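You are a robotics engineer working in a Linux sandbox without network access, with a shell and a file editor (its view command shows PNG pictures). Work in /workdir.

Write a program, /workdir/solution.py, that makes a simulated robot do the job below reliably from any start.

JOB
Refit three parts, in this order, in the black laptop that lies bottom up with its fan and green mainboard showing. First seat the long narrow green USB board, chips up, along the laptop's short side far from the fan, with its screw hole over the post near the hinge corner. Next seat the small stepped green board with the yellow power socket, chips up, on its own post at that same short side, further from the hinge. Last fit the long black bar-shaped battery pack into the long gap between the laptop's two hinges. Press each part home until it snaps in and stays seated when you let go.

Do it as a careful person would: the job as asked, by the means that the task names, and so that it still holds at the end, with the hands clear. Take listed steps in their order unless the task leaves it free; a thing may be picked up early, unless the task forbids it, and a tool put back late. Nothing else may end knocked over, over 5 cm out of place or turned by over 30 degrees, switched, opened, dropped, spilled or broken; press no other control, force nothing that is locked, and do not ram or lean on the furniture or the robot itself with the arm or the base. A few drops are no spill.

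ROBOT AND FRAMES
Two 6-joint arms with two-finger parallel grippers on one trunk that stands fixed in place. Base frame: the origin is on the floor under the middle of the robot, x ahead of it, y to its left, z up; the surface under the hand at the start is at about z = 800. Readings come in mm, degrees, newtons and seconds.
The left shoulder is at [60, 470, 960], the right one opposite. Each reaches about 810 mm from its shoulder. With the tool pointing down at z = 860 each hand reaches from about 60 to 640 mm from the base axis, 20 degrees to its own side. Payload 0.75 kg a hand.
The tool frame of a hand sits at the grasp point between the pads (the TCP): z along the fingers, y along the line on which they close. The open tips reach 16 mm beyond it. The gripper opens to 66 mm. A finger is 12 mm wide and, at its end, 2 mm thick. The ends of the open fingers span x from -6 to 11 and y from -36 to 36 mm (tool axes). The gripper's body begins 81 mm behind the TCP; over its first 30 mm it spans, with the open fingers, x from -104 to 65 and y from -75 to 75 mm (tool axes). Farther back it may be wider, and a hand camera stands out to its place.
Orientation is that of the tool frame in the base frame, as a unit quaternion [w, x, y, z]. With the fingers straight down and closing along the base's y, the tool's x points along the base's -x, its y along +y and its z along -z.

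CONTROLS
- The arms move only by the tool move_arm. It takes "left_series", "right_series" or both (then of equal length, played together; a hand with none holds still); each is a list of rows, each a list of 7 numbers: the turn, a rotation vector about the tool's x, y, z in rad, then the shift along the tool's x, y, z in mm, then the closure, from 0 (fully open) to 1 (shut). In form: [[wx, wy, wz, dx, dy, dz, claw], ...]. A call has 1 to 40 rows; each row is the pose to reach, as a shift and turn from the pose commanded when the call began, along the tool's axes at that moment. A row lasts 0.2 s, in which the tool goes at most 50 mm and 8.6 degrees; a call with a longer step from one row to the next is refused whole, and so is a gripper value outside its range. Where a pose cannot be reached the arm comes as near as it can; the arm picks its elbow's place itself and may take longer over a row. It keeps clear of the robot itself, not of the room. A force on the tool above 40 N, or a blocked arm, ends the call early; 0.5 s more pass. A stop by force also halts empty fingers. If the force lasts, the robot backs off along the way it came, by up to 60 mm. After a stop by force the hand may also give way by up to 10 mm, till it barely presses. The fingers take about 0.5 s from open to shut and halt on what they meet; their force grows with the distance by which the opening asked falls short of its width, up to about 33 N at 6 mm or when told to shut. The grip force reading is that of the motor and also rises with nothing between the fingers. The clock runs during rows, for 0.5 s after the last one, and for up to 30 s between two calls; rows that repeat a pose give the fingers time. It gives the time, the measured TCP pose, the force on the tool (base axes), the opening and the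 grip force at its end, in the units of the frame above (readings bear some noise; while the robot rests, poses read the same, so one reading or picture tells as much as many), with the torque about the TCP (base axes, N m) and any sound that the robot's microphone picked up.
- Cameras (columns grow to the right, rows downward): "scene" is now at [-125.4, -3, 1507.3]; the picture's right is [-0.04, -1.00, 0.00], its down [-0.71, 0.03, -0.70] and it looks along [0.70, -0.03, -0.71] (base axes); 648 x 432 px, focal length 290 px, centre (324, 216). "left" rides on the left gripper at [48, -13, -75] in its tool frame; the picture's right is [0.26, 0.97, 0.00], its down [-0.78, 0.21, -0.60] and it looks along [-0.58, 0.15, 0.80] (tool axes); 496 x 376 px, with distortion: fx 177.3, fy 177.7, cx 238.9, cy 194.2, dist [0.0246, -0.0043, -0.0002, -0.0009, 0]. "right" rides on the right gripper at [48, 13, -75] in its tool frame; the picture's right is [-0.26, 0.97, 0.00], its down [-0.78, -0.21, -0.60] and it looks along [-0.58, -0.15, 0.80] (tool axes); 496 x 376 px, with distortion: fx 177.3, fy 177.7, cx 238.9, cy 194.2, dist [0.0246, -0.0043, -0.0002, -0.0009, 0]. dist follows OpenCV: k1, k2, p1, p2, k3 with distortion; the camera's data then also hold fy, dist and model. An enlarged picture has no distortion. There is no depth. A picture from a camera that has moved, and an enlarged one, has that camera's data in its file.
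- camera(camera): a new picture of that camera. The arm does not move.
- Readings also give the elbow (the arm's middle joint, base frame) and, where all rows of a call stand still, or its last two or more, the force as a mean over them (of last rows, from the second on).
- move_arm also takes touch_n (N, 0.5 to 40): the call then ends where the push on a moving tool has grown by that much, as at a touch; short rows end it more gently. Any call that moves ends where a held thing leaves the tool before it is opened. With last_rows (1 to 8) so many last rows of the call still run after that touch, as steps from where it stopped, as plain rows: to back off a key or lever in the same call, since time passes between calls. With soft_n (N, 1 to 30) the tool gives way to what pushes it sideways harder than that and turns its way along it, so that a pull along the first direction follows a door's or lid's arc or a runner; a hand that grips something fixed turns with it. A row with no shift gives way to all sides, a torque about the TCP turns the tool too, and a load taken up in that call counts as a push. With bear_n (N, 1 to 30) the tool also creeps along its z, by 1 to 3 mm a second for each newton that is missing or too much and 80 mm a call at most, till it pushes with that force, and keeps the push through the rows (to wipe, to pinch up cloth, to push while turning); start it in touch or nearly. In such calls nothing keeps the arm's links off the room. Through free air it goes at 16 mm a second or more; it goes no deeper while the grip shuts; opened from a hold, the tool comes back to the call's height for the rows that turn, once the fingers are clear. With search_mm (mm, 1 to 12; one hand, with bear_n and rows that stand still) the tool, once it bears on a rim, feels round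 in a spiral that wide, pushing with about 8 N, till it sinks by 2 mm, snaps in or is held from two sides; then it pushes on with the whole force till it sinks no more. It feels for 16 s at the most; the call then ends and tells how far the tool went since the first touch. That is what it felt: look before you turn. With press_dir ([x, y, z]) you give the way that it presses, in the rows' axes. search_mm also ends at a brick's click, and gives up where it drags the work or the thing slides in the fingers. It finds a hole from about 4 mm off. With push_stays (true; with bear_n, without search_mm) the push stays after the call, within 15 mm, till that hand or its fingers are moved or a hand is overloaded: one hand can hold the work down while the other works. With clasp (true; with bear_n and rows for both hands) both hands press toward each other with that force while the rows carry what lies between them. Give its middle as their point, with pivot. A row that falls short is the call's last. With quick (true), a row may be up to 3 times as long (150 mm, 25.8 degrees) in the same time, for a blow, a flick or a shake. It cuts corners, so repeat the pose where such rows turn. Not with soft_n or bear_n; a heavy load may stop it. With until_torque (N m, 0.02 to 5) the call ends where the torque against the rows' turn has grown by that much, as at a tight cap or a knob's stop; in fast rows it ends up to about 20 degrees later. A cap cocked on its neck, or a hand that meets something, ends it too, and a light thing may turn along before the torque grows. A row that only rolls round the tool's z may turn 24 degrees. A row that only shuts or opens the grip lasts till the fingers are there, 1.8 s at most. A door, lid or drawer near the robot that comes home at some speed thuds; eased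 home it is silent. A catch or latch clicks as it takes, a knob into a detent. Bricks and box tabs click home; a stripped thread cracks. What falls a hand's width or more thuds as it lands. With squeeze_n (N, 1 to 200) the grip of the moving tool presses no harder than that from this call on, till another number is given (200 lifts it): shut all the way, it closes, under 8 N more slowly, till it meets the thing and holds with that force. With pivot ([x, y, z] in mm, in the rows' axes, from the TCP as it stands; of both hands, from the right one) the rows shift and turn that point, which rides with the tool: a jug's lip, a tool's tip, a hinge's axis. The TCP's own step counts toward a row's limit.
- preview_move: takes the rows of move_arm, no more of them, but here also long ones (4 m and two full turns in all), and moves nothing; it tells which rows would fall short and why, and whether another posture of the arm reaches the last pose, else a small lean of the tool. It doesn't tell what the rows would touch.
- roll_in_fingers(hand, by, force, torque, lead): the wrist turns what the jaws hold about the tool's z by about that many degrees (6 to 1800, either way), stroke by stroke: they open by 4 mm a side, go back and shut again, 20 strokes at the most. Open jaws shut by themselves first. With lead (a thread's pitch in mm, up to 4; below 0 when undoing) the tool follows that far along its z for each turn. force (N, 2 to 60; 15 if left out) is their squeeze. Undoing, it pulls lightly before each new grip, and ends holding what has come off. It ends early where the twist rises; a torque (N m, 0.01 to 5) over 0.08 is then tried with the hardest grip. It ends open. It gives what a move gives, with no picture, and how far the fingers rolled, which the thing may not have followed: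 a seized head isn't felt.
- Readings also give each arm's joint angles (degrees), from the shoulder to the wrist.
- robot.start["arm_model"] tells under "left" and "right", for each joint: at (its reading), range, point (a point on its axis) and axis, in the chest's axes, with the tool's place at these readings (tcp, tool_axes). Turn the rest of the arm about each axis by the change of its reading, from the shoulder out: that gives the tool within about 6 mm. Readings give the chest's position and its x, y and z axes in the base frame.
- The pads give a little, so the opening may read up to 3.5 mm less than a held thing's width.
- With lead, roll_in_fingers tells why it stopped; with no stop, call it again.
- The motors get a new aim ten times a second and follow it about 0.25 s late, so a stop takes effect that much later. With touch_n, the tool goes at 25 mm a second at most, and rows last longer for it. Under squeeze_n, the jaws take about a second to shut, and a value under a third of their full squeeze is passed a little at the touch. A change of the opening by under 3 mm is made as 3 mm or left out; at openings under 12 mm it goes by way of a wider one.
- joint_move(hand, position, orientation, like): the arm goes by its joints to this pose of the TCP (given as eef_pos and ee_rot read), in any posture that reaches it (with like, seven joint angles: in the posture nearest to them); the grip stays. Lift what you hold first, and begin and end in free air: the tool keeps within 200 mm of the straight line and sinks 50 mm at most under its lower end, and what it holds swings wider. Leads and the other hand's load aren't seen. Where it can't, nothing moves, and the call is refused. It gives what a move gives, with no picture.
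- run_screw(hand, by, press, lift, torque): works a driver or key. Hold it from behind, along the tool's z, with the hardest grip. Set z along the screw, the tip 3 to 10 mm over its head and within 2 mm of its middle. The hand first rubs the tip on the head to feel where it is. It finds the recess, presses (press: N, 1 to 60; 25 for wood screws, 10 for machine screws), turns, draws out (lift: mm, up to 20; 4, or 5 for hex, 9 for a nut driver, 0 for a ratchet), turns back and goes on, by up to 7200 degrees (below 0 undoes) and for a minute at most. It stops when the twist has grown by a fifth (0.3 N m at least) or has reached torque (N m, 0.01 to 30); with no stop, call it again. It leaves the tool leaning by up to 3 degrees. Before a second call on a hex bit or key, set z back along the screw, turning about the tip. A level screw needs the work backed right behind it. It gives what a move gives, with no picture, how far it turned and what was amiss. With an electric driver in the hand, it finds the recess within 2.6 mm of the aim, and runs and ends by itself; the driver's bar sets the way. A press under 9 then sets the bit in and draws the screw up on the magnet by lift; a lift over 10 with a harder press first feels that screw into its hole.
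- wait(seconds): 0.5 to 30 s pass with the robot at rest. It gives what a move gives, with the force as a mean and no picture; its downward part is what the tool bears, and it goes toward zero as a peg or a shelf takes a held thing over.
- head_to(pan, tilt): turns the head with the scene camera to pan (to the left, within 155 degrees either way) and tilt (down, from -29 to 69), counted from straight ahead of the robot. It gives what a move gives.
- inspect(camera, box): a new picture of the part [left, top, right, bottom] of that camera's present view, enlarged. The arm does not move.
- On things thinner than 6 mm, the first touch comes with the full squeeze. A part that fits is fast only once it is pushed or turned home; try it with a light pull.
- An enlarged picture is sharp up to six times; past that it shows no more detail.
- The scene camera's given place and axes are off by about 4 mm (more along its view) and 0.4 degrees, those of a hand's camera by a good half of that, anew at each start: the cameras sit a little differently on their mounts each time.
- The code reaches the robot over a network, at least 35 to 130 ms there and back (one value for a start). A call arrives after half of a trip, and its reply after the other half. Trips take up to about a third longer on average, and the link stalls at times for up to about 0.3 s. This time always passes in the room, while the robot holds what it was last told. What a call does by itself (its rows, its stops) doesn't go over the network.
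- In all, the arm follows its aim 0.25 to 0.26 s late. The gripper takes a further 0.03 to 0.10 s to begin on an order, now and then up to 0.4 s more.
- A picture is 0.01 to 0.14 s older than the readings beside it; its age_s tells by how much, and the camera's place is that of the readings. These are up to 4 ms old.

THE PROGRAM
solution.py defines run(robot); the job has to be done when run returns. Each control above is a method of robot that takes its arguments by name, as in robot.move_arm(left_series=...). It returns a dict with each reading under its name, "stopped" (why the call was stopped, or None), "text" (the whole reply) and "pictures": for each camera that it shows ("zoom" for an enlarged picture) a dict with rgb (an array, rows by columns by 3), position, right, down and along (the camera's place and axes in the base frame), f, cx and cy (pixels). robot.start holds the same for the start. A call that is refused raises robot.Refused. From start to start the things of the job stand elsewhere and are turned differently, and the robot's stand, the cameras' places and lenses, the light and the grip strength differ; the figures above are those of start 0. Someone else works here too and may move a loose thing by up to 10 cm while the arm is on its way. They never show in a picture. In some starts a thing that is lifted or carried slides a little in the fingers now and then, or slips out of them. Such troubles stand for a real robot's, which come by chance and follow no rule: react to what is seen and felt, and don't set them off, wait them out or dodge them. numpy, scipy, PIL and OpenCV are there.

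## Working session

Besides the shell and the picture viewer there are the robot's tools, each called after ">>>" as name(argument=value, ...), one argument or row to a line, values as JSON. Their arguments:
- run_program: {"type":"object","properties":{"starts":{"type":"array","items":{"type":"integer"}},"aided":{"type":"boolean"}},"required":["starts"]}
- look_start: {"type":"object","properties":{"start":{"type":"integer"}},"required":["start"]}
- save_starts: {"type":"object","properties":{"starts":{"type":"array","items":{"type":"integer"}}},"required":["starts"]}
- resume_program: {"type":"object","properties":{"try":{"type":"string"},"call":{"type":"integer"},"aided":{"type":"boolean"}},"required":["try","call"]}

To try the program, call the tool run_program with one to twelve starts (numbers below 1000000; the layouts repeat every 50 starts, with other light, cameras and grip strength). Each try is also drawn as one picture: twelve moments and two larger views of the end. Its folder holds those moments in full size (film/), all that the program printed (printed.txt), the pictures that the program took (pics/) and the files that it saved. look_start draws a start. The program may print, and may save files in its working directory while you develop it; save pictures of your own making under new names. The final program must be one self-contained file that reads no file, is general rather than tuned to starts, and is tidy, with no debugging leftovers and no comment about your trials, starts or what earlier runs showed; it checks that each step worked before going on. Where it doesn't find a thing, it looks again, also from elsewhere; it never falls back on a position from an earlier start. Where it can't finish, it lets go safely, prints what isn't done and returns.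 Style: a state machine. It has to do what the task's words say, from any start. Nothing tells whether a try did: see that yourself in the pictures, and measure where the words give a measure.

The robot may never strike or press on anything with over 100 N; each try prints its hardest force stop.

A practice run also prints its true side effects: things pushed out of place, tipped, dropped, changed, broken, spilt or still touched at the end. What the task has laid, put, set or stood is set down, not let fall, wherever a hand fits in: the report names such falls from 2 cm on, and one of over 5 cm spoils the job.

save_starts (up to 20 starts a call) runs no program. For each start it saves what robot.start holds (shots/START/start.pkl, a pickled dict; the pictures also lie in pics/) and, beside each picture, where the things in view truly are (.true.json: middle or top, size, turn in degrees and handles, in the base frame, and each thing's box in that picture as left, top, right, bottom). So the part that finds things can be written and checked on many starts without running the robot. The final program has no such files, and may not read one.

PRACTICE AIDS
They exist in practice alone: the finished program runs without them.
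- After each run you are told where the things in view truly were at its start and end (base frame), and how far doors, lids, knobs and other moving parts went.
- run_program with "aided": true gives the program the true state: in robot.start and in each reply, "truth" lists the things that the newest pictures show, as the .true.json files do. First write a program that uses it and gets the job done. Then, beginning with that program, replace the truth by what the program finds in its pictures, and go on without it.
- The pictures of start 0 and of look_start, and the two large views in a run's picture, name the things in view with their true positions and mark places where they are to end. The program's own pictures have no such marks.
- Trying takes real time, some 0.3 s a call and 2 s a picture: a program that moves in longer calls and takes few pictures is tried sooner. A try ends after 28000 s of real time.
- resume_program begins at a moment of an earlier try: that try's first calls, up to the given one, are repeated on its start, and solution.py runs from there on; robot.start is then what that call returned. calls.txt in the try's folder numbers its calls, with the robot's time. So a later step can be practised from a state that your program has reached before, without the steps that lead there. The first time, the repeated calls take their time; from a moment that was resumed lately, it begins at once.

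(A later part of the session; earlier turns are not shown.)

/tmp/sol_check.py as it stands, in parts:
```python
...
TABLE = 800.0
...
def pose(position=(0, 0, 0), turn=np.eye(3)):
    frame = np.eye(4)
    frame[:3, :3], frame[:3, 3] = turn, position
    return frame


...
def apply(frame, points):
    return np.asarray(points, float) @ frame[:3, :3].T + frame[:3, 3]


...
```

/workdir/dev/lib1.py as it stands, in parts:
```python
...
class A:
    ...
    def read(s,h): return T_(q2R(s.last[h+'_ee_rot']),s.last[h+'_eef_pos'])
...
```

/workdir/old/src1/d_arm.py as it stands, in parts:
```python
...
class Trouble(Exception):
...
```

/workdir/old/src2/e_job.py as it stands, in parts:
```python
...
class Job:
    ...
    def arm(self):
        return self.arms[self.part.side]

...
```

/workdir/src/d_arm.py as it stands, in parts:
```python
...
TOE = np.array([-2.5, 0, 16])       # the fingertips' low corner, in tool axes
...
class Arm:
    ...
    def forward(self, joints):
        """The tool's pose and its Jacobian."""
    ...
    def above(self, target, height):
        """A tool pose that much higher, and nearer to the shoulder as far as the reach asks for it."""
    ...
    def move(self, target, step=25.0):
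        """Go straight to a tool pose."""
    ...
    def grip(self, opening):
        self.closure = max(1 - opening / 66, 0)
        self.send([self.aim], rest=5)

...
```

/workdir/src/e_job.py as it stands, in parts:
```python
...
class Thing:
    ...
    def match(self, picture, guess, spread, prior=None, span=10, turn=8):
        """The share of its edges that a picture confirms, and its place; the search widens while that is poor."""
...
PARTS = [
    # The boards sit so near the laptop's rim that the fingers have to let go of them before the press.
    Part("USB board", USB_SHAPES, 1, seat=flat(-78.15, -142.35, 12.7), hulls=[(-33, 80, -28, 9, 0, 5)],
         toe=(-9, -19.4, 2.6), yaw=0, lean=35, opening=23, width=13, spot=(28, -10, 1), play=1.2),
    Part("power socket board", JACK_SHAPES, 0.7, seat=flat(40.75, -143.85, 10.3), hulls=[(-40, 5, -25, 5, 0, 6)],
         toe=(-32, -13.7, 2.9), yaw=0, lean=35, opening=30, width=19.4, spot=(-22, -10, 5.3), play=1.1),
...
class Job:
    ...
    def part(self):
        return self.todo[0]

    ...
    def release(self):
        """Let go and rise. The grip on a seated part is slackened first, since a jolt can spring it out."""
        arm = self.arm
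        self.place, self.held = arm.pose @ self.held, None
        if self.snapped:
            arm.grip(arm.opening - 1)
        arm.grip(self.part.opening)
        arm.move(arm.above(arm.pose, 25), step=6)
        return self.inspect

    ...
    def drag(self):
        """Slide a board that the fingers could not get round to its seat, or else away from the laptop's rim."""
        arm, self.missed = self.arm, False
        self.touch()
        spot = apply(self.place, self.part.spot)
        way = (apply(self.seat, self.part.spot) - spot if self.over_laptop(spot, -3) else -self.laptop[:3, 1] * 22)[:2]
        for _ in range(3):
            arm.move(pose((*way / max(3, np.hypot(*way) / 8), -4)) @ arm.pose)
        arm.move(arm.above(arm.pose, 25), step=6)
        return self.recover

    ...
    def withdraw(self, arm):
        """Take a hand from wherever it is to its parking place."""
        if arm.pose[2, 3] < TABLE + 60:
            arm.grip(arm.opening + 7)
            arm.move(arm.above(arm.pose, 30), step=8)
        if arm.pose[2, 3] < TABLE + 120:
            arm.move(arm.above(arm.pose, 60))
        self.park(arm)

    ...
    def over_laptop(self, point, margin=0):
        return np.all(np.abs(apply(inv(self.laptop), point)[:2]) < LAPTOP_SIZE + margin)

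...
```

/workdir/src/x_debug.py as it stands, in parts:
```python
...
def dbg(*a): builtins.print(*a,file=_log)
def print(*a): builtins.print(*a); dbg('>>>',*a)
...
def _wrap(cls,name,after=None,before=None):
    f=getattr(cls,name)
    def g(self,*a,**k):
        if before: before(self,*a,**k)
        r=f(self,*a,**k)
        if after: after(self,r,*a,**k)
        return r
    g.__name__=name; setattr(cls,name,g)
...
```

```bash
cd /workdir; cat src/d_arm.py; cat src/x_debug.py src/x_resume.py src/x_drop.py src/x_edge.py; cat /tmp/s52.py; cat lg ss; ls runs | tail -30
```

```text
# ---------------------------------------------------------------- the robot

class Link:
    """The robot's controls, with a record of the snaps and pops that its microphone has heard."""

    def __init__(self, robot):
        self.robot, self.start, self.sounds = robot, robot.start, []

    def __call__(self, control, **arguments):
        try:
            reply = getattr(self.robot, control)(**arguments)
        except self.robot.Refused as refusal:
            raise Trouble(f"{control} was refused: {refusal}")
        self.sounds += re.findall("snap|pop", str(reply.get("heard")))
        return reply

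    def enlarge(self, name, camera, point, zoom):
        """An enlarged picture round a point, from the named camera that now has the given frame."""
        lens = self.start["pictures"][name]
        size = np.array(lens["rgb"].shape[1::-1])
        x, y, z = apply(inv(camera), point)
        half = size / zoom / 2
        middle = np.clip(np.array([x, y]) / max(z, 1) * lens["f"] + (lens["cx"], lens["cy"]), half, size - half)
        box = [int(edge) for edge in (*(middle - half), *(middle + half))]
        return Picture(self("inspect", camera=name, box=box)["pictures"]["zoom"])


TOE = np.array([-2.5, 0, 16])       # the fingertips' low corner, in tool axes
HEEL = np.array([-104, 0, -81])     # that of the gripper's body
FINGER_HULLS = (
    np.vstack([corners(-3.3, 8.3, -0.7, 2.6, 16.5, 16.5), corners(-21, 19, 3, 25, -35, -35)]),
    corners(-21, 22, 2, 29, -62, -31), corners(-30, 10, 2, 33, -85, -50))


def hand(toe, yaw, lean, roll=0):
    """A tool pose that leans, fingers first, toward yaw, with the camera in front and the tips' low corner at toe."""
    return flat(*toe, yaw) @ tilt(roll, -lean) @ tilt(180, 0) @ pose(-TOE)


class Arm:
    """One arm: its kinematics, moves that lead the joints by their friction, and the hand's camera."""

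    JOINTS = [0, 1, 3, 4, 5, 6]
    FRICTION = np.radians([0.12, 1.25, 0.4, 0.15, 0.2, 0.1])
    TREMOR = np.radians([0.08, 0.2, 0.25, 0.25, 0.2, 0.25])
    STIFFNESS = 1000 * np.array([100, 230, 230, 70, 80, 20])
    WEIGHTS = np.array([1, 1, 1, 200, 200, 200.0])
    MARGIN = np.radians(2)
    BLOCKED = 14

    def __init__(self, link, side):
        self.link, self.side = link, side
        model, chest = link.start["arm_model"][side], np.array(link.start["chest position"])
        self.zero, self.limits = np.radians(model["at"])[self.JOINTS], np.radians(model["range"])[self.JOINTS]
        self.pivots = np.array(model["point"])[self.JOINTS] + chest
        self.axes = np.array(model["axis"])[self.JOINTS]
        self.axes /= np.linalg.norm(self.axes, axis=1)[:, None]
        self.home = pose(model["tcp"] + chest, Rotation.from_matrix(np.transpose(model["tool_axes"])).as_matrix())
        self.note(link.start)
        self.aim, self.closure = self.joints.copy(), 0.0
        self.band = np.c_[np.zeros(6), self.FRICTION]
        self.doubt = np.array([np.diag([0.02, 0.25 * friction]) ** 2 for friction in self.FRICTION])
        self.eye = inv(self.pose) @ camera_frame(link.start["pictures"][side])

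    def forward(self, joints):
        """The tool's pose and its Jacobian."""
        frame, pivots, axes = np.eye(4), [], []
        for pivot, axis, turn in zip(self.pivots, self.axes, rot(self.axes * (joints - self.zero)[:, None])):
            pivots.append(apply(frame, pivot))
            axes.append(frame[:3, :3] @ axis)
            frame = frame @ pose(pivot - turn @ pivot, turn)
        frame = frame @ self.home
        return frame, np.vstack([np.cross(axes, frame[:3, 3] - np.array(pivots)).T, np.transpose(axes)])

    def solve(self, target, joints, rounds=40):
        """Joint angles for a tool pose near the given ones, or None."""
        for _ in range(rounds):
            frame, jacobian = self.forward(joints)
            miss = np.r_[target[:3, 3] - frame[:3, 3], rotvec(target @ inv(frame))] * self.WEIGHTS
            if np.abs(miss).max() < 0.01:
                return joints
            jacobian *= self.WEIGHTS[:, None]
            step = np.linalg.solve(jacobian.T @ jacobian + np.eye(6) * (1 + 0.05 * miss @ miss), jacobian.T @ miss)
            joints = np.clip(joints + step, *self.limits.T)
        return None

    def bearing(self, point):
        """The direction from the shoulder to a point, in degrees."""
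        x, y = point - self.pivots[1, :2]
        return np.degrees(np.arctan2(y, x))

    def posture(self, target):
        """Elbow-up joint angles for a tool pose, or None."""
        waist = np.radians(self.bearing(target[:2, 3])) * self.axes[0, 2]
        for roll in (0, -2.2, 2.2):
            joints = self.solve(target, np.array([waist, 0.6, 1.3, 0, 1.1, roll]), 80)
            if joints is not None and joints[4] > 0:
                return joints
        return None

    def bend(self, *targets, joints=None):
        """The elbow's least bend in degrees on the way through some tool poses; 0 where that is out of reach."""
        least = np.pi
        for target in targets:
            joints = self.posture(target) if joints is None else self.solve(target, joints, 80)
            if joints is None or np.abs(self.limits - joints[:, None]).min() < self.MARGIN:
                return 0.0
            least = min(least, joints[2])
        return np.degrees(least)

    def above(self, target, height):
        """A tool pose that much higher, and nearer to the shoulder as far as the reach asks for it."""
        turn, least = np.radians(self.bearing(target[:2, 3])), min(self.bend(target) - 2, 45)
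        for back in (0, 0.15, 0.3, 0.6):
            higher = pose(height * np.array([-back * np.cos(turn), -back * np.sin(turn), 1])) @ target
            if self.bend(higher) > max(least, 0):
                break
        return higher

    def note(self, reply):
        self.opening = reply[self.side + "_grip_width"]
        self.force = np.array(reply.get(self.side + "_mean force", reply[self.side + "_wrist_force"]))
        joints = np.radians(reply[self.side + "_joint angles"])[self.JOINTS]
        frame, jacobian = self.forward(joints)
        self.joints = joints + np.linalg.pinv(jacobian[:3]) @ (reply[self.side + "_eef_pos"] - frame[:3, 3])
        self.pose = self.forward(self.joints)[0]

    def send(self, aims, rest=2):
        """Command a series of joint angles."""
        poses = [self.forward(self.aim)[0]]
        for aim in aims:
            last, target = poses[-1], self.forward(aim)[0]
            step = inv(last) @ target
            count = int(max(np.linalg.norm(step[:3, 3]) / 45, angle(step) / 8)) + 1
            poses += [blend(last, target, (k + 1) / count) for k in range(count)]
        poses += poses[-1:] * rest
        for first in range(0, len(poses) - 1, 40):
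            steps = [inv(poses[first]) @ target for target in poses[first + 1:first + 41]]
            rows = [[*rotvec(step).tolist(), *step[:3, 3].tolist(), float(self.closure)] for step in steps]
            reply = self.link("move_arm", **{self.side + "_series": rows})
            self.note(reply)
            if reply["stopped"]:
                self.aim = self.joints.copy()
                self.doubt[:, 0, 0] += (0.5 * self.FRICTION) ** 2
                raise Trouble(f"the {self.side} arm was stopped: {reply['stopped']}")
        self.aim = aims[-1]

    def follow(self, path):
        """Lead the joints along a series of angles, each by its friction band."""
        before, turned, way, aims = self.joints, self.joints, np.zeros(6), []
        for joints in path:
            moving = np.abs(joints - turned) > self.TREMOR / 4
            way, turned = np.where(moving, np.sign(joints - turned), way), np.where(moving, joints, turned)
            aims.append(joints + self.band[:, 0] + way * self.band[:, 1])
        self.send(aims)
        self.learn(self.joints - before, way)

    def learn(self, travel, way):
        """Update each joint's band (middle, half width) from how far it trails its command."""
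        self.doubt[:, 0, 0] += (0.05 * np.abs(travel).max()) ** 2 + (self.TREMOR / 3) ** 2
        for k, (band, doubt) in enumerate(zip(self.band, self.doubt)):
            row = np.array([1, way[k]])
            surprise = self.aim[k] - self.joints[k] - row @ band
            if way[k] and (abs(travel[k]) > 0.001 or surprise * way[k] > 0):
                gain = doubt @ row / (row @ doubt @ row + self.TREMOR[k] ** 2)
                band += gain * surprise
                doubt -= np.outer(gain, row @ doubt)
        self.band[:, 1] = np.clip(self.band[:, 1], 0.4 * self.FRICTION, 2 * self.FRICTION)

    def move(self, target, step=25.0):
        """Go straight to a tool pose."""
        change = inv(self.pose) @ target
        count = int(max(np.linalg.norm(change[:3, 3]) / step, angle(change) / min(7, step))) + 1
        path = [self.joints]
        for k in range(count):
            path.append(self.solve(blend(self.pose, target, (k + 1) / count), path[-1]))
            if path[-1] is None:
                raise Trouble("the way is out of reach")
        self.follow(path[1:])

    def swing(self, target):
        """Go through free air to a far or much turned tool pose."""
        goal = self.posture(target)
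        if goal is None:
            raise Trouble("the place is out of reach")
        count = int(np.max(np.abs(goal - self.joints) / np.radians([4, 4, 4, 7, 7, 7]))) + 1
        self.follow(np.linspace(self.joints, goal, count + 1)[1:])

    def nudge(self, target):
        """A small step toward a tool pose that leaves alone the joints that would gain little."""
        weights = np.array([1, 1, 0.6, 50, 50, 50])
        jacobian = self.forward(self.joints)[1] * weights[:, None]
        miss = np.r_[target[:3, 3] - self.pose[:3, 3], rotvec(target @ inv(self.pose))] * weights
        options = []
        for choice in range(64):
            used = jacobian * [choice >> k & 1 for k in range(6)]
            step = np.linalg.solve(used.T @ used + 100 * np.eye(6), used.T @ miss)
            options.append((np.sum((miss - used @ step) ** 2) + 0.25 * np.sum((used * self.TREMOR) ** 2), step))
        self.follow([self.joints + min(options, key=lambda option: option[0])[1]])

    def settle(self, target):
        """Go to a tool pose and correct until the readings agree with it."""
        for _ in range(6):
            miss = target[:3, 3] - self.pose[:3, 3]
            if np.hypot(*miss[:2]) < 0.7 and abs(miss[2]) < 2 and angle(inv(self.pose) @ target) < 0.8:
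                break
            if miss[2] < -2 and self.force[2] > self.BLOCKED:
                raise Trouble("the hand has come down on something")
            if np.linalg.norm(miss) > 5:
                self.move(target, step=10)
            else:
                self.nudge(target)

    def lean_on(self, joints, force):
        """Make the joints' springs, at these angles, give a force at the tool over and above their friction."""
        wind = self.forward(joints)[1][:3].T @ force / self.STIFFNESS
        way = np.tanh(10 * wind / np.abs(wind).max())
        self.send([joints + self.band[:, 0] + way * self.band[:, 1] + wind], rest=3)

    def grip(self, opening):
        self.closure = max(1 - opening / 66, 0)
        self.send([self.aim], rest=5)

    def look(self, point, zoom):
        """An enlarged picture round a point, with the fingers masked."""
        picture = self.link.enlarge(self.side, self.pose @ self.eye, point, zoom)
        picture.camera = self.pose @ self.eye
        for hull in FINGER_HULLS:
            for side in (1, -1):
                picture.hide(apply(self.pose, (hull + (0, self.opening / 2, 0)) * (1, side, 1)))
        return picture

    def calibrate(self):
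        """Measure where the camera sits relative to the open fingertips; tells whether they were clearly seen."""
        picture = self.link.enlarge(self.side, self.eye, (2.5, 0, 14), 2.2)
        picture.camera = self.eye
        share, tips = refine(picture, Fingers(self.opening), np.eye(4), (3, 3, 3, 0.1, 0.1, 0.1),
                             reaches=(24, 18, 12, 8, 5, 3, 2))
        if share > 0.7:
            self.eye = inv(tips) @ self.eye
        return share > 0.7


import pickle, time, builtins
np.set_printoptions(suppress=True, precision=2, linewidth=200)
_log=open('log.txt','w',buffering=1); FITS=[]; NPIC=[0]; TNOW=[0]
def dbg(*a): builtins.print(*a,file=_log)
def print(*a): builtins.print(*a); dbg('>>>',*a)
def six(T): return np.r_[T[:3,3],np.degrees(rotvec(T))].round(2)
def _wrap(cls,name,after=None,before=None):
    f=getattr(cls,name)
    def g(self,*a,**k):
        if before: before(self,*a,**k)
        r=f(self,*a,**k)
        if after: after(self,r,*a,**k)
        return r
    g.__name__=name; setattr(cls,name,g)
def _pic(self,r,data): self.rgb=data['rgb']; NPIC[0]+=1; self.n=NPIC[0]; self.im=None
_wrap(Picture,'__init__',_pic)
def _call(self,r,control,**k):
    TNOW[0]=r.get('t',TNOW[0])
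    o=[l for l in r['text'].split('\n') if not l.startswith(('left_','chest ','head pan','right_','t:','right joints','left joints','stops so'))] if control=='move_arm' else []
    if o or r.get('heard') or r.get('stopped'): dbg('   !!',TNOW[0],control,o,r.get('heard'),r.get('stopped'))
_wrap(Link,'__call__',_call)
def draw(picture, model, place, im=None, k=1):
    if im is None: im = cv2.resize((255*(picture.rgb/255)**.7*(.6+.4*picture.mask[...,None])).astype(np.uint8), None, fx=k, fy=k, interpolation=cv2.INTER_CUBIC)
    place=inv(picture.camera)@place
    f = edges(picture, model, place, 2)
    if f is None: return im
    seen, targets, across, strength = f
    px = picture.pixels(apply(place, model.points[seen])); miss = np.linalg.norm(targets - px, axis=1)
    for p, m, s in zip(px, miss, strength):
        u,v=np.round((p+.5)*k-.5).astype(int)
        im[max(v-(k>1),0):v+1,max(u-(k>1),0):u+1]=((0,255,255) if m<1 and s>.05 else (255,0,0))
    return im
_refine=refine; LAST=[]
def refine(picture,model,*a,**k):
    r=_refine(picture,model,*a,**k); LAST.append(r); return r
_find=Thing.match; SH={}
def _f(self,picture,guess,*a,**k):
    LAST.clear(); t=time.time()
    try:
        share,place=_find(self,picture,guess,*a,**k); return share,place
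    finally:
        SH[self.name]='%.2f'%share+('*%d'%len(LAST) if len(LAST)>1 else '')
        if share!=LAST[0][0] or share<.65: dbg('      search',self.name,picture.n,'%.2f>%.2f'%(LAST[0][0],share),len(LAST),'off',six(inv(guess)@place),'%.1fs'%(time.time()-t))
        picture.im=draw(picture,self.model,place,picture.im); cv2.putText(picture.im,str(picture.n),(4,30),0,.5,(255,0,255),1)
        cv2.imwrite('v%03d.jpg'%picture.n,picture.im[...,::-1],[1,90])
        FITS.append((picture.n,self.name,share,inv(picture.camera)@place,picture.f,picture.centre,np.packbits(picture.mask)))
Thing.match=_f
for _s in 'prepare survey approach grasp carry land release inspect press next_part recover finish lay_down seek plan topple roll_back drag'.split():
    if hasattr(Job,_s): _wrap(Job,_s,before=lambda self,_s=_s: dbg('==',_s,TNOW[0],self.todo[0].name if self.todo else ''))
_wrap(Job,'spot',lambda self,r,thing,*a: dbg('spot',thing.name,NPIC[0],six(self.surveyed[thing]) if r else None,SH.get(thing.name)))
_wrap(Job,'plan',lambda self,r: r.__name__=='approach' and dbg('plan',self.arm.side,'lean %d'%round(np.degrees(np.arccos(-self.grasp_pose[2,2]))),self.relayed,[round(self.arm.bend(f@self.grasp_pose)) for f in (self.place,self.seat)]))
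def _sg(self,r,**k):
    A=self.arm; dbg(NPIC[0],'g',SH[self.part.name],(apply(inv(self.place)@A.pose,TOE)-apply(self.grasp_pose,TOE)).round(1),six(inv(r[0])@A.pose)[3:].round(1),'F',A.force,A.opening)
_wrap(Job,'sight_grasp',_sg)
def _sb(self,r,*a,**k):
    A=self.arm; e=inv(self.seat)@self.place; c=self.part.hulls[0].mean(0)
    dbg(NPIC[0],'s',SH[self.part.name],SH['laptop'],(apply(e,c)-c).round(1),six(e)[3:].round(1),'toe',apply(inv(self.place)@A.pose,TOE).round(1),'F',A.force,A.opening)
_wrap(Job,'sight_seat',_sb); _wrap(Job,'sight_lying',_sb)
_wrap(Arm,'lean_on',lambda self,r,aim,force: dbg('   push',round(np.linalg.norm(force)),'F',self.force,apply(self.pose,TOE).round(1)))
_wrap(Arm,'calibrate',lambda self,r: dbg('cal',self.side,r,'%.2f'%LAST[-1][0],six(LAST[-1][1])))
_wrap(Job,'choose_cant',lambda self,r,seat: dbg('cant',six(r)[3:5].round(),'bend',round(self.arm.bend(seat@r@inv(self.held))),'now',np.degrees(self.arm.joints).round()))
_wrap(Job,'choose_tip',lambda self,r: dbg('tip',round(heading(r)),'lean',round(np.degrees(np.arccos(-r[2,2]))),'bend',round(self.arm.bend(self.place@r))))
_wrap(Job,'grasp',before=lambda self: dbg('grasp_pose',six(self.grasp_pose@tilt(180,0))[3:].round(),'bend',round(self.arm.bend(self.place@self.grasp_pose))))
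_run=run
def run(robot):
    try: _run(robot)
    finally: pickle.dump(FITS,open('fits.pkl','wb')); dbg('end',TNOW[0])

def run(robot):
    first=pickle.load(open('/workdir/shots/%d/start.pkl'%START,'rb'))
    now=robot.start
    class R:
        Refused=robot.Refused; start=first
        def __getattr__(self,n): return getattr(robot,n)
    job=Job(R())
    r=robot.wait(seconds=0.5)
    for arm in job.arms.values():
        arm.note(r); arm.aim=arm.joints.copy(); arm.closure=1.0 if arm.opening<21 else 1-arm.opening/66
    state=setup(job)
    job.prepare=state
    job.run()
PARTS[:]=PARTS[1:]
_land=Job.land; _n={}; _rng=[]
def land(self):
    if not _rng: _rng.append(np.random.default_rng(int(self.surveyed[LAPTOP][0,3]*100)))
    n=_n[self.part.name]=_n.get(self.part.name,-1)+1
    if n>=2: return _land(self)
    self.cant=None; goal,_,_=self.sight_seat(); r=_rng[0]
    o=np.r_[r.normal(0,(6,2)[n],2),r.uniform(8,22),r.normal(0,(2,.7)[n])]
    if self.part is PARTS[0]: o[1]=abs(o[1])-2
    dbg('DROP',o.round())
    c=pose(self.part.model.centre)
    self.arm.settle(self.seat@c@flat(*o)@inv(c)@inv(self.held))
    self.arm.grip(self.part.opening); self.arm.grip(0)
    raise Trouble('dropped')
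Job.land=land
Job.ATTEMPTS=6
PARTS[:]=PARTS[1:2]
_land=Job.land; _n=[]
def snap(self): self.arm.look(apply(self.arm.pose,TOE),2.5); 
def land(self):
    if _n: return _land(self)
    _n.append(1); arm=self.arm
    self.cant=None; self.sight_seat()
    for z in (25,17,14,14):
        arm.settle(self.laptop@flat(70,-165,z)@inv(self.held)); self.sight_seat()
    arm.grip(30)
    def T(x,y,z): return self.laptop@hand((x+28,y,z),0,35)
    arm.move(T(8,-175,30)); arm.grip(0); arm.settle(T(10,-205,25)); arm.settle(T(10,-205,2.5)); snap(self)
    arm.move(T(10,-185,2.5),step=2); snap(self)
    for y in (-182,-180,-178.5): arm.settle(T(10,y,2.5))
    snap(self)
    arm.settle(T(10,-184,4)); arm.move(T(10,-186,40),step=5); arm.grip(24.1); arm.settle(T(12,-174,35)); arm.settle(T(12,-174,16.5)); snap(self)
    arm.grip(0); snap(self)
    dbg('EDGE opening',arm.opening)
    return self.topple
Job.land=land
_g=Arm.grip
def grip(self,o):
    if o==24 and self.opening<10:
        self.look(apply(self.pose,TOE),2.5); _g(self,o); self.look(apply(self.pose,TOE),2.5)
    else: _g(self,o)
Arm.grip=grip
Job.check_grip=lambda self: None
Job.ATTEMPTS=1
START=52
def setup(job):
    job.todo=PARTS[1:]; part=job.part; arm=job.arm
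    job.arms['left'].eye=pose((-.2,-2.69,-1.05))@job.arms['left'].eye; arm.eye=pose((-2.51,-.14,4.46))@arm.eye
    job.surveyed[LAPTOP]=flat(525.68,132.62,800,-3.07)
    job.laptop=job.surveyed[LAPTOP]@pose((2.7,-11,-7.3),rot(np.radians([-1.49,1.43,-.85])))
    job.place=flat(596.71,-128.28,800)@pose((.71,-13.36,-4.28),rot(np.radians([-1.78,.89,-1.17])))
    job.ground=job.place@flat(-40,-13,0,-heading(job.place)); job.berth=job.place
    job.grasp_pose=hand(part.toe,0,35); job.held=inv(job.grasp_pose); job.span=19.6
    arm.grip(0); dbg('opening',arm.opening); arm.look(apply(arm.pose,TOE),2)
    return job.recover if arm.opening<10 else None
_n=Job.next_part
def next_part(self): _n(self); self.todo.clear(); return self.finish
Job.next_part=next_part
_g=Arm.grip
def grip(self,o):
    if o==30 and self.opening<10:
        self.look(apply(self.pose,TOE),2); _g(self,o); self.look(apply(self.pose,TOE),2)
    else: _g(self,o)
Arm.grip=grip
#!/bin/bash
# lg run start from to
sed 's/  */ /g; s/\[ /[/g; s/ \]/]/g; s/\. / /g; s/\.\]/]/g; s/power socket board/jack/; s/battery pack/bat/; s/USB board/usb/' runs/$1_start$2/log.txt | cut -c1-150 | awk -v a="$3" -v b="$4" 'a==""||$0~a{p=1} p&&b!=""&&$0~b{exit} p'
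#!/bin/bash
r=$1; shift
for s in "$@"; do echo "#### $s"; ./lg $r $s | awk '/heard/{print "   snap"; next} /OFFSET|DROP|>>>|^plan|^tip|^end/{print; next} /^grasp_pose/{gp=$0} /^cant/{c=$0} /== release/{print "   rel("n"):",last,c; next} /== (carry|lay_down)/{if(ng)print "   grasp("ng"):",last,gp; ng=0; next} /== land/{n=0} /== grasp/{ng=0} /== inspect/{ins=1;next} / g /{ng++} / [sg] /{n++; if(ins){print "   lie:",$0; ins=0}; last=$0}' | sed 's/ F \[[^]]*\]//; s/ now .*//; s/land: the right arm was stopped: stopped in row/row/' | cut -c1-135; done
028_start6
029_start10
029_start13
029_start8
030_start53
030_start59
030_start61
030_start62
030_start66
030_start68
031_start59
032_start59
033_start59
034_start59
035_start59
036_start50
036_start51
036_start52
036_start54
036_start55
036_start56
036_start57
036_start59
037_start52
039_start52
040_start52
041_start52
042_start0
043_start0
044_start0
```

```bash
cd /workdir; ./lg 044 0 | tail -70; sed -n 85,135p runs/044_start0/calls.txt | cut -c1-110
```

```text
== prepare 0 jack
cal left True 0.94 [-0.67 2.31 2.87 -0.03 0.01 0.04]
cal right True 0.95 [-2.28 0.28 3.39 0.05 0 -0.1]
== survey 7.6 jack
spot laptop 4 [497.4 77.74 800 0 0 -1.24] 0.94
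spot jack 6 [597.78 -181.22 800 0 0 0.1] 0.88
== plan 8.8 jack
plan right lean 35 False [89, 77]
== approach 8.8 jack
 search jack 7 0.41>0.85 4 off [-4.22 0.24 0.32 0.5 -0.35 -0.3] 0.1s
grasp_pose [-0 -35 -0] bend 90
== grasp 21.8 jack
8 g 0.88 [4.8 -2.2 52.6] [-0 -0.6 -1.2] F [0.43 0 4.41] 29.9
9 g 0.84 [0.3 1 17.3] [0.8 0.6 0.3] F [-0.26 1.21 -0.69] 29.9
10 g 0.84 [0.6 0.1 6.8] [-0.2 0 -0.2] F [-13.46 -11.36 3.52] 29.9
11 g 0.85 [-0 -0 3] [-0.4 -0.2 -0.2] F [-7.11 -5.15 5.65] 29.9
12 g 0.85 [0.2 0.1 -0.6] [-0.3 -0.2 -0.3] F [-6.52 -3.95 5.84] 29.9
13 g 0.85 [0.2 -0.1 -1.9] [0.3 0.3 0.1] F [-8.42 -5.91 4.38] 19.3
== carry 35.3 jack
cant [0 0] bend 77 now [36 38 89 -42 30 -111]
 search laptop 14 0.36>0.94 4 off [-5.27 0.05 2.21 0.89 0.74 0.08] 0.1s
cant [0 0] bend 79 now [51 41 76 -38 47 -106]
14 s 0.85 0.94*4 [5.5 0.4 23.5] [-1.7 -0.2 0.2] toe [-31.9 -13.7 1] F [-13 -17.11 1.99] 19.3
15 s 0.84 0.95 [28.2 -20 13.6] [0.3 0.3 0.2] toe [-31.8 -13.7 0.6] F [-2.51 -2.51 -2.18] 19.3
16 s 0.85 0.94 [29.4 -20.9 7.2] [0.4 0.4 -0.1] toe [-31.7 -13.7 0.4] F [-2.54 -2.33 -0.74] 19.3
17 s 0.85 0.94 [29.6 -20.4 2.9] [-0 0.3 0.1] toe [-31.7 -13.7 0.5] F [-8.95 -10.34 7.13] 19.3
18 s 0.86 0.94 [28.9 -20.4 3.1] [-0.1 0.2 -0.1] toe [-31.8 -13.8 0.6] F [-1.27 2.11 0.6] 19.3
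EDGE opening 0.0
== topple 111.6 jack
== recover 136.1 jack
== survey 149.3 jack
spot laptop 27 [497.39 76.43 800 0 0 -1.41] 0.94
spot jack 29 [582.34 -112.11 800 0 0 -22.91] 0.84
== plan 150.4 jack
plan right lean 35 False [60, 78]
== approach 150.4 jack
 search jack 30 0.40>0.87 4 off [-5.53 -0.57 -1.75 -0.35 0.9 0.71] 0.1s
grasp_pose [-0 -35 -0] bend 61
== grasp 162.4 jack
31 g 0.89 [4.9 -0.4 57.7] [-0.6 1 0.7] F [-9.04 -10.14 -1.37] 29.9
32 g 0.88 [-0.9 0.7 17.7] [0.2 0.2 -0.1] F [-1.23 -0.67 4.83] 29.9
33 g 0.88 [0.3 1.5 14.6] [0.5 0.3 0.2] F [-4.35 -0.1 14.76] 29.2
34 g 0.88 [0.3 1.6 14.5] [0.4 0.5 0.2] F [-17.45 -12.84 21.4] 29.2
35 g 0.88 [0.4 1.9 14.4] [0.5 0.6 0.2] F [-6.31 1.73 28.27] 28.8
 !! 191.7 move_arm ['stopped in row 2 (right hand): the force on the tool passed its limit at 40 N (the readings are from after the stop); the command
>>> grasp: the right arm was stopped: stopped in row 2 (right hand): the force on the tool passed its limit at 40 N (the readings are from after the s
== recover 191.7 jack
== finish 203.9 jack
>>> Not done: jack
end 206.2
85 101.2 s move_arm
86 103.2 s move_arm
87 104.6 s move_arm
88 105.8 s move_arm
89 107.2 s move_arm
90 108.3 s move_arm
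91 109.5 s move_arm
92 109.6 s inspect
93 111.6 s move_arm
94 111.7 s inspect
95 113.2 s move_arm
96 115.4 s move_arm
97 117.0 s move_arm
98 118.2 s move_arm
99 119.4 s move_arm
100 120.5 s move_arm
101 121.7 s move_arm
102 122.9 s move_arm
103 124.1 s move_arm
104 125.3 s move_arm
105 126.5 s move_arm
106 127.6 s move_arm
107 128.8 s move_arm
108 130.0 s move_arm
109 131.2 s move_arm
110 131.2 s inspect
111 134.1 s move_arm
112 134.1 s inspect
113 136.1 s move_arm
114 138.9 s move_arm
115 140.7 s move_arm
116 142.3 s move_arm
117 149.3 s move_arm
118 150.4 s head_to
119 150.4 s camera
120 150.5 s inspect
121 151.9 s inspect
122 152.0 s inspect
123 152.2 s inspect
124 158.6 s move_arm
125 160.0 s move_arm
126 162.4 s move_arm
127 162.5 s inspect
128 164.6 s move_arm
129 164.6 s inspect
130 166.6 s move_arm
131 167.8 s move_arm
132 167.9 s inspect
133 169.2 s move_arm
134 170.4 s move_arm
135 171.6 s move_arm
```

```bash
cd /workdir; cat > /tmp/s0.py <<'E'
START=0
def setup(job):
    job.todo=PARTS[1:2]; arm=job.arm
    job.arms['left'].eye=pose((.67,-2.31,-2.87))@job.arms['left'].eye; arm.eye=pose((2.28,-.28,-3.39))@arm.eye
    return job.survey
E
grep -n "eye" /tmp/s52.py; ./lg 036 52 | head -3
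```

```text
4:    job.arms['left'].eye=pose((-.2,-2.69,-1.05))@job.arms['left'].eye; arm.eye=pose((-2.51,-.14,4.46))@arm.eye
5:    job.surveyed[LAPTOP]=flat(525.68,132.62,800,-3.07)
6:    job.laptop=job.surveyed[LAPTOP]@pose((2.7,-11,-7.3),rot(np.radians([-1.49,1.43,-.85])))
== prepare 0 usb
cal left True 0.93 [0.2 2.69 1.05 0.02 -0 -0.07]
cal right True 0.94 [2.51 0.14 -4.46 0.01 -0.01 -0]
```

```bash
cd /workdir; ./mk src/x_debug.py src/x_resume.py /tmp/s0.py; echo ok
```

```text
ok
```

>>> resume_program(
  try="044_start0",
  call=117,
)

```text
start 0: the program ran to its end; ended at 500 s after 310 calls; force stops 1, the hardest at 40 N; side effects: none; picture: runs/045_start0/film.png
truly, at the start (base frame, mm): opened laptop middle [495.0, 77.0, 814.0], turned -91.0 degrees; usb board middle [460.0, -199.0, 803.0], turned -90.0 degrees; laptop battery pack middle [333.0, 100.0, 809.0], turned -90.0 degrees; power jack board middle [578.0, -192.0, 803.0], turned -90.0 degrees; cooling fan middle [464.0, 189.0, 814.0], turned to -0.0 degrees (shut 0.0, open 360.0); laptop lid middle [504.0, 77.0, 803.0], turned to -0.0 degrees (shut 0.0, open 135.0); wireless card middle [662.0, -348.0, 801.0], turned -78.0 degrees; clock battery middle [550.0, 240.0, 819.0], turned -91.0 degrees
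truly, at the end (base frame, mm): opened laptop middle [496.0, 78.0, 814.0], turned -91.0 degrees; usb board middle [460.0, -199.0, 803.0], turned -90.0 degrees; clock battery middle [551.0, 241.0, 819.0], turned -91.0 degrees; cooling fan middle [465.0, 190.0, 814.0], turned to -0.1 degrees (shut 0.0, open 360.0); wireless card middle [662.0, -348.0, 801.0], turned -78.0 degrees; power jack board middle [517.0, -77.0, 814.0], turned -86.0 degrees; nylon spudger middle [607.0, 619.0, 802.0], turned -89.0 degrees; laptop battery pack middle [333.0, 100.0, 809.0], turned -90.0 degrees; grey aerial lead middle [500.0, -25.0, 811.0]; black aerial lead middle [495.0, -23.0, 811.0]; laptop lid middle [505.0, 77.0, 803.0], turned to -0.0 degrees (shut 0.0, open 135.0); dust brush middle [635.0, 625.0, 808.0], turned -86.0 degrees; grey aerial plug middle [511.0, 26.0, 811.0], turned -59.0 degrees; red tester screwdriver middle [800.0, -438.0, 811.0], turned -123.0 degrees
truly, parts that move: cooling fan turns from 0 (shut) to 360 (open) degrees: -0 at the start, -0.1 to -0 on the way, -0.1 at the end; laptop lid turns from 0 (shut) to 135 (open) degrees: -0 at the start, -0 to -0 on the way, -0 at the end; right top drawer slides from 0 (shut) to 340 (open) mm: 0 at the start, 0 to 0 on the way, 0 at the end
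grasp: the hand has come down on something
the power socket board has to be laid anew
grasp: the hand does not come down where it should
recover: the right arm was stopped: stopped in row 1 (right hand): the force on the tool passed its limit at 40 N (the readings are from after the stop); the commanded pose is now the measured one
the power socket board has to be laid anew
All three parts are seated.
```

```bash
cd /workdir; ./lg 045 0 | cut -c1-130
```

```text
== survey 0 jack
spot laptop 2 [497.39 76.43 800 0 0 -1.41] 0.94
spot jack 4 [582.34 -112.11 800 0 0 -22.88] 0.83
== plan 151.4 jack
plan right lean 35 False [60, 78]
== approach 151.4 jack
 search jack 5 0.39>0.87 4 off [-5.38 -0.67 -1.59 0.18 0.73 0.73] 0.1s
grasp_pose [-0 -35 -0] bend 61
== grasp 164.1 jack
6 g 0.88 [5.1 1.2 59.2] [-0.5 1.1 0.8] F [-3.99 -5.25 -0.25] 29.9
7 g 0.88 [-0.9 -0.3 16.2] [0.2 -0.1 0.1] F [6.05 6.62 -0.61] 29.9
8 g 0.88 [0.2 2.3 14.6] [0.3 0.4 0.2] F [1.03 5.33 15.15] 29.9
>>> grasp: the hand has come down on something
== recover 177.9 jack
 !! 179.4 move_arm ["right hand out of reach, approached as far as the arm can: row 1 (row 1: the arm can't take that pose from th
== survey 188.8 jack
spot laptop 10 [496.88 77 800 0 0 -1.4] 0.94
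spot jack 12 [581.76 -111.41 800 0 0 -22.85] 0.82
== plan 190.0 jack
plan right lean 35 False [60, 78]
== approach 190.0 jack
 search jack 13 0.40>0.86 4 off [-4.52 -1.13 -1.7 -0.56 0.82 0.75] 0.1s
== inspect 203.9 jack
 search laptop 14 0.32>0.95 4 off [-6.38 -0.42 2.47 0.8 1.09 0.51] 0.1s
15 s 0.84 0.95*4 [46.1 -35.2 -8.1] [-0.8 0.9 -20.3] toe [-23.3 -14.6 49.4] F [-2.39 -2.21 -0.22] 40.0
>>> the jack has to be laid anew
== drag 206.1 jack
tip 20 lean 36 bend 74
 search jack 17 0.17>0.87 4 off [1.56 -1.02 -0.27 0.14 -1.3 -1.08] 0.0s
17 s 0.87*4 0.95 [46.4 -35.3 -10.1] [-1.2 0.1 -21.1] toe [-23.1 -10.1 21] F [-2.93 -2.71 -6.91] 40.0
== recover 229.9 jack
== survey 241.8 jack
spot laptop 19 [497.77 75.9 800 0 0 -1.4] 0.94
spot jack 21 [579.9 -115.45 800 0 0 -20.2] 0.84
== plan 243.2 jack
plan right lean 35 False [64, 78]
== approach 243.2 jack
 search jack 22 0.40>0.87 4 off [-6.08 -0.06 -1.33 -0.17 1.21 0.69] 0.1s
grasp_pose [-0 -35 -0] bend 65
== grasp 257.6 jack
23 g 0.88 [9.1 -3.3 52] [-1.3 1.2 1.4] F [5.63 6.33 1.27] 30.1
24 g 0.88 [-0.1 0 17.8] [-0.4 -0.1 -0.1] F [-10.22 -10.5 -2.65] 30.1
25 g 0.88 [0.3 0.3 8.7] [0.3 -0.4 0.2] F [-2.09 -1.11 -1.42] 30.4
26 g 0.88 [1.1 -0.2 8.3] [0 -0.4 0.1] F [-14.55 -16.55 2.67] 30.1
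27 g 0.87 [1.1 0.2 8.7] [0 -0 0.2] F [-10.74 -13.03 4.24] 30.1
28 g 0.88 [1.1 0.3 8.8] [0 -0.1 0.4] F [-8.08 -10.59 4.54] 29.9
29 g 0.88 [1.1 0.2 8.8] [-0.2 0.2 0.2] F [-15.26 -17.92 5.02] 30.1
30 g 0.87 [1.1 0.3 8.8] [-0.2 0.3 0.1] F [-10.66 -12.29 5.55] 29.9
31 g 0.88 [1.1 0.3 8.8] [-0.2 0.2 0.2] F [-7.29 -9.19 6.57] 29.9
32 g 0.88 [1.2 0.3 8.8] [-0.2 0.1 -0] F [-6.78 -6.66 8.11] 29.9
33 g 0.87 [1.1 0.4 8.8] [-0.2 -0.1 0.1] F [-10.73 -12.71 7.73] 29.9
34 g 0.88 [1.2 0.4 8.5] [0.2 0.1 0.2] F [13.56 14.65 7.18] 29.9
35 g 0.88 [1.2 0.5 8.6] [0.2 -0 0.1] F [-2.13 -2.71 8.05] 29.9
36 g 0.88 [1.2 0.2 8.6] [0.2 -0.1 0.1] F [-9.76 -12.69 7.03] 30.1
37 g 0.88 [1.1 0.3 8.7] [-0.1 -0.2 0.2] F [-14.76 -18.26 7.88] 29.9
38 g 0.87 [1.1 0.4 8.6] [-0.1 -0.1 0.3] F [-14.45 -18.56 9.02] 29.7
39 g 0.88 [1.1 0.3 8.6] [-0.1 -0 0.4] F [11.42 11.54 8.07] 29.9
40 g 0.87 [1.1 0.4 8.7] [-0.3 -0.5 0.2] F [-13.79 -17.36 8.9] 29.7
41 g 0.88 [1.1 0.5 8.7] [-0.2 0.3 0.3] F [10.51 10.65 8.67] 29.7
42 g 0.87 [1.2 0.6 8.7] [-0 0.1 0.2] F [-12.85 -15.14 11.06] 29.4
43 g 0.88 [1.2 0.6 8.6] [-0.1 0 0.2] F [-13.42 -15.2 12.8] 29.4
44 g 0.87 [1.2 0.7 8.6] [-0 -0 0.2] F [-12.31 -13.97 12.9] 29.2
45 g 0.87 [1.2 0.8 8.6] [-0.1 -0.5 0] F [-13.31 -15.44 13.71] 29.2
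46 g 0.87 [1.2 0.6 8.6] [-0.1 -0.2 0.2] F [4.95 3.95 11.15] 29.2
47 g 0.87 [1.2 0.6 8.7] [0 -0.2 0.3] F [-7.45 -9.71 13.94] 29.4
48 g 0.87 [1.2 0.4 8.6] [-0.2 0 0.2] F [-12.95 -17.02 14.05] 29.7
49 g 0.86 [1.2 0.6 8.7] [-0.2 -0.3 0.2] F [-15.31 -18.12 15.14] 29.2
50 g 0.87 [1.2 0.6 8.8] [-0.1 -0.4 0.2] F [4.14 3.9 14.13] 29.2
51 g 0.87 [1.3 0.6 8.6] [0.3 0.2 0.3] F [11.35 10.86 14.58] 29.4
52 g 0.88 [1.3 0.8 8.5] [0.3 0.4 0.3] F [1.35 0.87 17.94] 29.2
>>> grasp: the hand does not come down where it should
== recover 310.7 jack
 !! 311.5 move_arm ['stopped in row 1 (right hand): the force on the tool passed its limit at 40 N (the readings are from after th
>>> recover: the right arm was stopped: stopped in row 1 (right hand): the force on the tool passed its limit at 40 N (the reading
== recover 311.5 jack
== survey 323.3 jack
spot laptop 54 [497.9 78.93 800 0 0 -0.97] 0.94
spot jack 56 [578.76 -114.22 800 0 0 -20.16] 0.86
== plan 324.6 jack
plan right lean 35 False [64, 77]
== approach 324.6 jack
 search jack 57 0.40>0.88 4 off [-4.75 -0.91 -1.68 0.03 0.71 0.62] 0.1s
== inspect 338.5 jack
 search laptop 58 0.32>0.95 4 off [-6.21 -0 2.68 0.89 1.02 0.42] 0.1s
59 s 0.90 0.95*4 [40.9 -41.5 -8.3] [-0.9 1.4 -18.8] toe [-29.8 -12.5 55] F [5.09 5.58 1.23] 39.8
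>>> the jack has to be laid anew
== drag 340.6 jack
tip 18 lean 37 bend 76
 search jack 61 0.12>0.87 4 off [1.88 -0.8 0.02 0.39 -1.74 -0.47] 0.0s
61 s 0.87*4 0.92 [41.3 -41.5 -10.1] [-1 0.1 -18.9] toe [-23.8 -9.1 21.1] F [10.22 9.22 0.51] 39.8
== recover 359.1 jack
== survey 371.2 jack
spot laptop 63 [498.82 77.9 800 0 0 -0.98] 0.94
spot jack 65 [579.58 -118.83 800 0 0 -18.09] 0.87
== plan 372.5 jack
plan right lean 35 False [67, 77]
== approach 372.5 jack
 search jack 66 0.39>0.85 4 off [-6.21 -0 -1.36 -0.11 1.24 0.69] 0.1s
grasp_pose [-0 -35 -0] bend 68
== grasp 386.7 jack
67 g 0.87 [5.7 -3.3 51] [-0.6 1.1 0.9] F [2.22 3.4 0.63] 29.9
68 g 0.88 [-0.9 0.4 17] [-0 -0.8 0.2] F [-4.59 -4.81 -0.34] 29.9
69 g 0.88 [-0.4 0.3 6.2] [-0.3 -0.5 0] F [3.39 4.03 0.42] 29.9
70 g 0.88 [1.1 2.1 5.8] [0.3 0.2 0] F [8.07 8.62 1.65] 29.9
71 g 0.87 [-1.4 0.8 5.8] [-0.3 0 -0.2] F [-2.62 -4.54 -0.72] 29.9
72 g 0.89 [-0.8 2.1 4.9] [0 0.3 -0] F [-9.97 -8.59 6.43] 29.7
73 g 0.88 [-0.4 0.2 4.9] [-0.4 0.4 -0] F [-2.79 -3.33 0.55] 29.9
74 g 0.89 [0.5 1.4 3.8] [0.2 0.5 0.4] F [-0.65 1.3 6.73] 29.9
75 g 0.88 [0.5 0.8 3.8] [-0.2 0.3 0.2] F [-7.57 -8.55 6.79] 29.9
76 g 0.89 [0.5 0.8 3.8] [-0.1 0.2 0.2] F [-12.36 -13.28 7.14] 29.9
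77 g 0.87 [0.5 0.9 3.7] [-0.2 0.3 0.2] F [-11.64 -12.06 8.61] 29.9
78 g 0.88 [0.5 1 3.7] [-0.2 0.4 0.1] F [-11.38 -11.23 9.53] 29.7
79 g 0.88 [0.2 0.7 8.7] [-0.4 0 -0.2] F [-11.34 -11.08 0.09] 29.9
80 g 0.88 [0.2 0.9 3.9] [-0.4 -0.1 -0.2] F [-14.26 -15.78 4.06] 29.9
81 g 0.87 [0.5 1.4 4.1] [-0.3 0.2 0.1] F [6.46 8.02 3.78] 29.4
82 g 0.88 [0.8 1.6 4.1] [-0.1 0.6 -0.2] F [10.55 13.81 5.21] 29.4
83 g 0.88 [0.6 1.5 3.8] [0.1 -0.3 0] F [-1.13 0.34 2.77] 29.7
84 g 0.87 [0.8 1.7 3.7] [0.5 0.4 0] F [10.85 13.3 6.1] 29.4
85 g 0.88 [0.7 1.3 3.7] [0.2 0.1 0.2] F [-5.5 -5.8 7.01] 30.1
86 g 0.88 [0.7 1.3 3.7] [0.3 0 0.3] F [-3.65 -3.23 7.47] 29.9
87 g 0.88 [0.9 1.1 3.5] [0.3 0.2 0.2] F [1.04 1.26 7.62] 29.9
88 g 0.88 [0.8 0.8 3.3] [0.2 0.2 0.3] F [-8.39 -9.72 7.56] 29.9
89 g 0.88 [0.8 0.9 3.3] [0.2 0.1 0.3] F [-13.14 -14.12 8.6] 29.9
90 g 0.89 [0.9 1.1 3.2] [0.2 0.1 0.3] F [-3.89 -4.83 10.89] 29.4
91 g 0.88 [-0.6 -0.1 5.6] [-0 -0.1 -0] F [15.54 16.8 -6.19] 29.9
92 g 0.88 [0.7 2.7 4.7] [0.6 0.5 0.2] F [3.66 3.13 5.2] 29.9
93 g 0.88 [0.4 1.1 3.8] [0.2 0.5 0.1] F [-1.35 -1.92 5.9] 29.9
94 g 0.88 [0.2 -0.5 2.8] [-0.2 0.4 -0] F [-9.35 -11.17 5.9] 29.9
95 g 0.88 [0.4 0.1 2.8] [-0.1 0.7 -0.2] F [-2.85 -1.74 10.18] 29.0
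96 g 0.88 [-0.2 -0.1 0.9] [-0.5 1 1.6] F [-10.24 -10.9 7.47] 19.6
== carry 446.4 jack
cant [0 0] bend 75 now [47 48 68 -39 54 -95]
== land 450.1 jack
 search laptop 97 0.37>0.95 4 off [-5.85 0.69 2.3 0.91 0.76 0.21] 0.1s
cant [0 0] bend 78 now [51 41 75 -38 48 -105]
97 s 0.87 0.95*4 [3.5 -1.8 17.1] [-1.2 1.2 -0] toe [-32.1 -13.8 3.3] F [14.68 18.36 -5.66] 19.6
98 s 0.81 0.96 [0.5 0.9 8.2] [-0.2 -0.2 0] toe [-32.2 -13.8 3.7] F [6.35 8.03 -1.99] 19.6
99 s 0.82 0.97 [0.2 -0.6 6.7] [-0.8 -0.2 -0.4] toe [-32.2 -13.8 3.7] F [-8.15 -11.3 2.36] 19.6
100 s 0.82 0.97 [0.3 -1.1 3.9] [-0.7 0 -0.3] toe [-32.1 -13.7 3.5] F [7.52 10.73 -0.14] 19.6
== release 456.6 jack
== inspect 461.3 jack
102 s 0.86 0.96 [0.5 0.2 1] [0.1 -2.6 3] toe [-30.1 -14 33.3] F [-0.59 -1.71 -9.02] 40.5
== press 463.1 jack
tip -3 lean 32 bend 75
104 s 0.88 0.97 [0.5 0.2 1] [0 -2.5 3.1] toe [-21.7 -9.5 20.9] F [0.65 1.02 -1.33] 40.5
 push 4 F [-0.46 -1.87 7.65] [510.4 -76.3 816.7]
 push 7 F [1.36 -0.1 9.61] [510.2 -76.4 816.3]
 !! 482.9 move_arm ['heard: snap'] snap None
 push 10 F [8.61 9.46 12.04] [509.7 -76.6 815.6]
 push 1 F [-4.87 -7.31 4.69] [509.3 -77.1 815.8]
== inspect 486.4 jack
106 s 0.85 0.96 [0.2 -0.1 -0.1] [-0.4 -0.3 4.7] toe [-22.7 -10.1 30.4] F [0.69 -0.87 -8.61] 40.0
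== next_part 488.4 jack
== finish 490.2 
>>> All three parts are seated.
```

```bash
cd /workdir; python3 - <<'E'
import re,glob,collections
st=collections.Counter(); ex=[]
for f in sorted(glob.glob('runs/0[23]*_start*/log.txt')):
    if int(f[5:8])<26: continue
    cur=None;n=0;t=0;mx=0
    for l in open(f):
        if l.startswith('=='):
            if cur and cur[0] in('grasp','land'):
                st[(cur[0],cur[1],t)]+=1
                if t>=2 or n>12: ex.append((f[5:17],cur,n,t,mx))
            w=l.split(); cur=(w[1],' '.join(w[3:])[:5]); n=t=mx=0
        m=re.match(r'\d+ [sg] .*F \[(.*?)\]',l)
        if m:
            z=float(m.group(1).split()[2]); n+=1; t+=z>9; mx=max(mx,z)
for k in sorted(st): print(k,st[k])
for e in ex: print(e)
E
```

```text
('grasp', 'USB b', 0) 33
('grasp', 'batte', 0) 22
('grasp', 'power', 0) 39
('land', 'USB b', 0) 24
('land', 'USB b', 2) 1
('land', 'USB b', 17) 1
('land', 'batte', 0) 15
('land', 'power', 0) 25
('land', 'power', 1) 1
('026_start7/l', ('land', 'USB b'), 15, 0, 6.19)
('026_start7/l', ('land', 'USB b'), 14, 0, 5.52)
('026_start7/l', ('land', 'USB b'), 14, 2, 9.73)
('026_start7/l', ('grasp', 'USB b'), 18, 0, 6.59)
('026_start7/l', ('land', 'USB b'), 19, 0, 5.44)
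('026_start7/l', ('land', 'USB b'), 25, 17, 9.67)
('026_start7/l', ('land', 'power'), 19, 1, 9.24)
('026_start7/l', ('land', 'power'), 13, 0, 4.65)
('026_start7/l', ('land', 'power'), 13, 0, 3.15)
('027_start0/l', ('land', 'USB b'), 14, 0, 4.89)
('027_start1/l', ('land', 'USB b'), 16, 0, 4.64)
('028_start2/l', ('grasp', 'USB b'), 13, 0, 4.47)
('028_start6/l', ('grasp', 'USB b'), 13, 0, 5.21)
('030_start59/', ('land', 'batte'), 15, 0, 2.92)
('030_start61/', ('land', 'batte'), 14, 0, 5.55)
```

```bash
cd /workdir; mkdir -p old/src5; cp src/[a-e]_*.py old/src5/; python3 - <<'E'
import re
p='src/d_arm.py'; s=open(p).read()
s=s.replace('''            if miss[2] < -2 and self.force[2] > self.BLOCKED:
                raise Trouble("the hand has come down on something")
''','')
s=s.replace('''by its friction band."""
''','''by its friction band."""
        if self.force[2] > self.BLOCKED and self.forward(path[-1])[0][2, 3] < self.pose[2, 3] - 2 < TABLE + 60:
            raise Trouble("the hand has come down on something")
''')
s=s.replace("    BLOCKED = 14\n","    BLOCKED = 14        # N; an upward force reading against which the hand goes no lower\n")
open(p,'w').write(s)
p='src/e_job.py'; s=open(p).read()
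old=s[s.index("        spot = apply(self.place, self.part.spot)\n        way ="):s.index("        arm.move(arm.above(arm.pose, 25), step=6)\n        return self.recover")]
s=s.replace(old,'''        start, spot = arm.pose, apply(self.place, self.part.spot)
        way = (apply(self.seat, self.part.spot) - spot if self.over_laptop(spot, -3) else -self.laptop[:3, 1] * 22)[:2]
        length = np.hypot(*way)
        for reach in np.arange(4, length + 30, 4):
            if (arm.pose - start)[:2, 3] @ way / length < length - 1:
                arm.move(pose((*way * reach / length, -1.5)) @ start)
''')
s=s.replace('''        if arm.pose[2, 3] < TABLE + 60:
            arm.grip(arm.opening + 7)
''','''        if arm.pose[2, 3] < TABLE + 60:
            if arm.closure == 1:
                arm.grip(arm.opening + 7)
''')
open(p,'w').write(s)
E
cat >> src/x_debug.py <<'E'
_wrap(Arm,'move',lambda self,r,t,**k: self.closure==1 and self.opening<3 and dbg('   mv',apply(t,TOE).round(1),apply(self.pose,TOE).round(1),'F',self.force))
E
./mk src/x_debug.py src/x_resume.py /tmp/s0.py; echo ok
```

```text
ok
```

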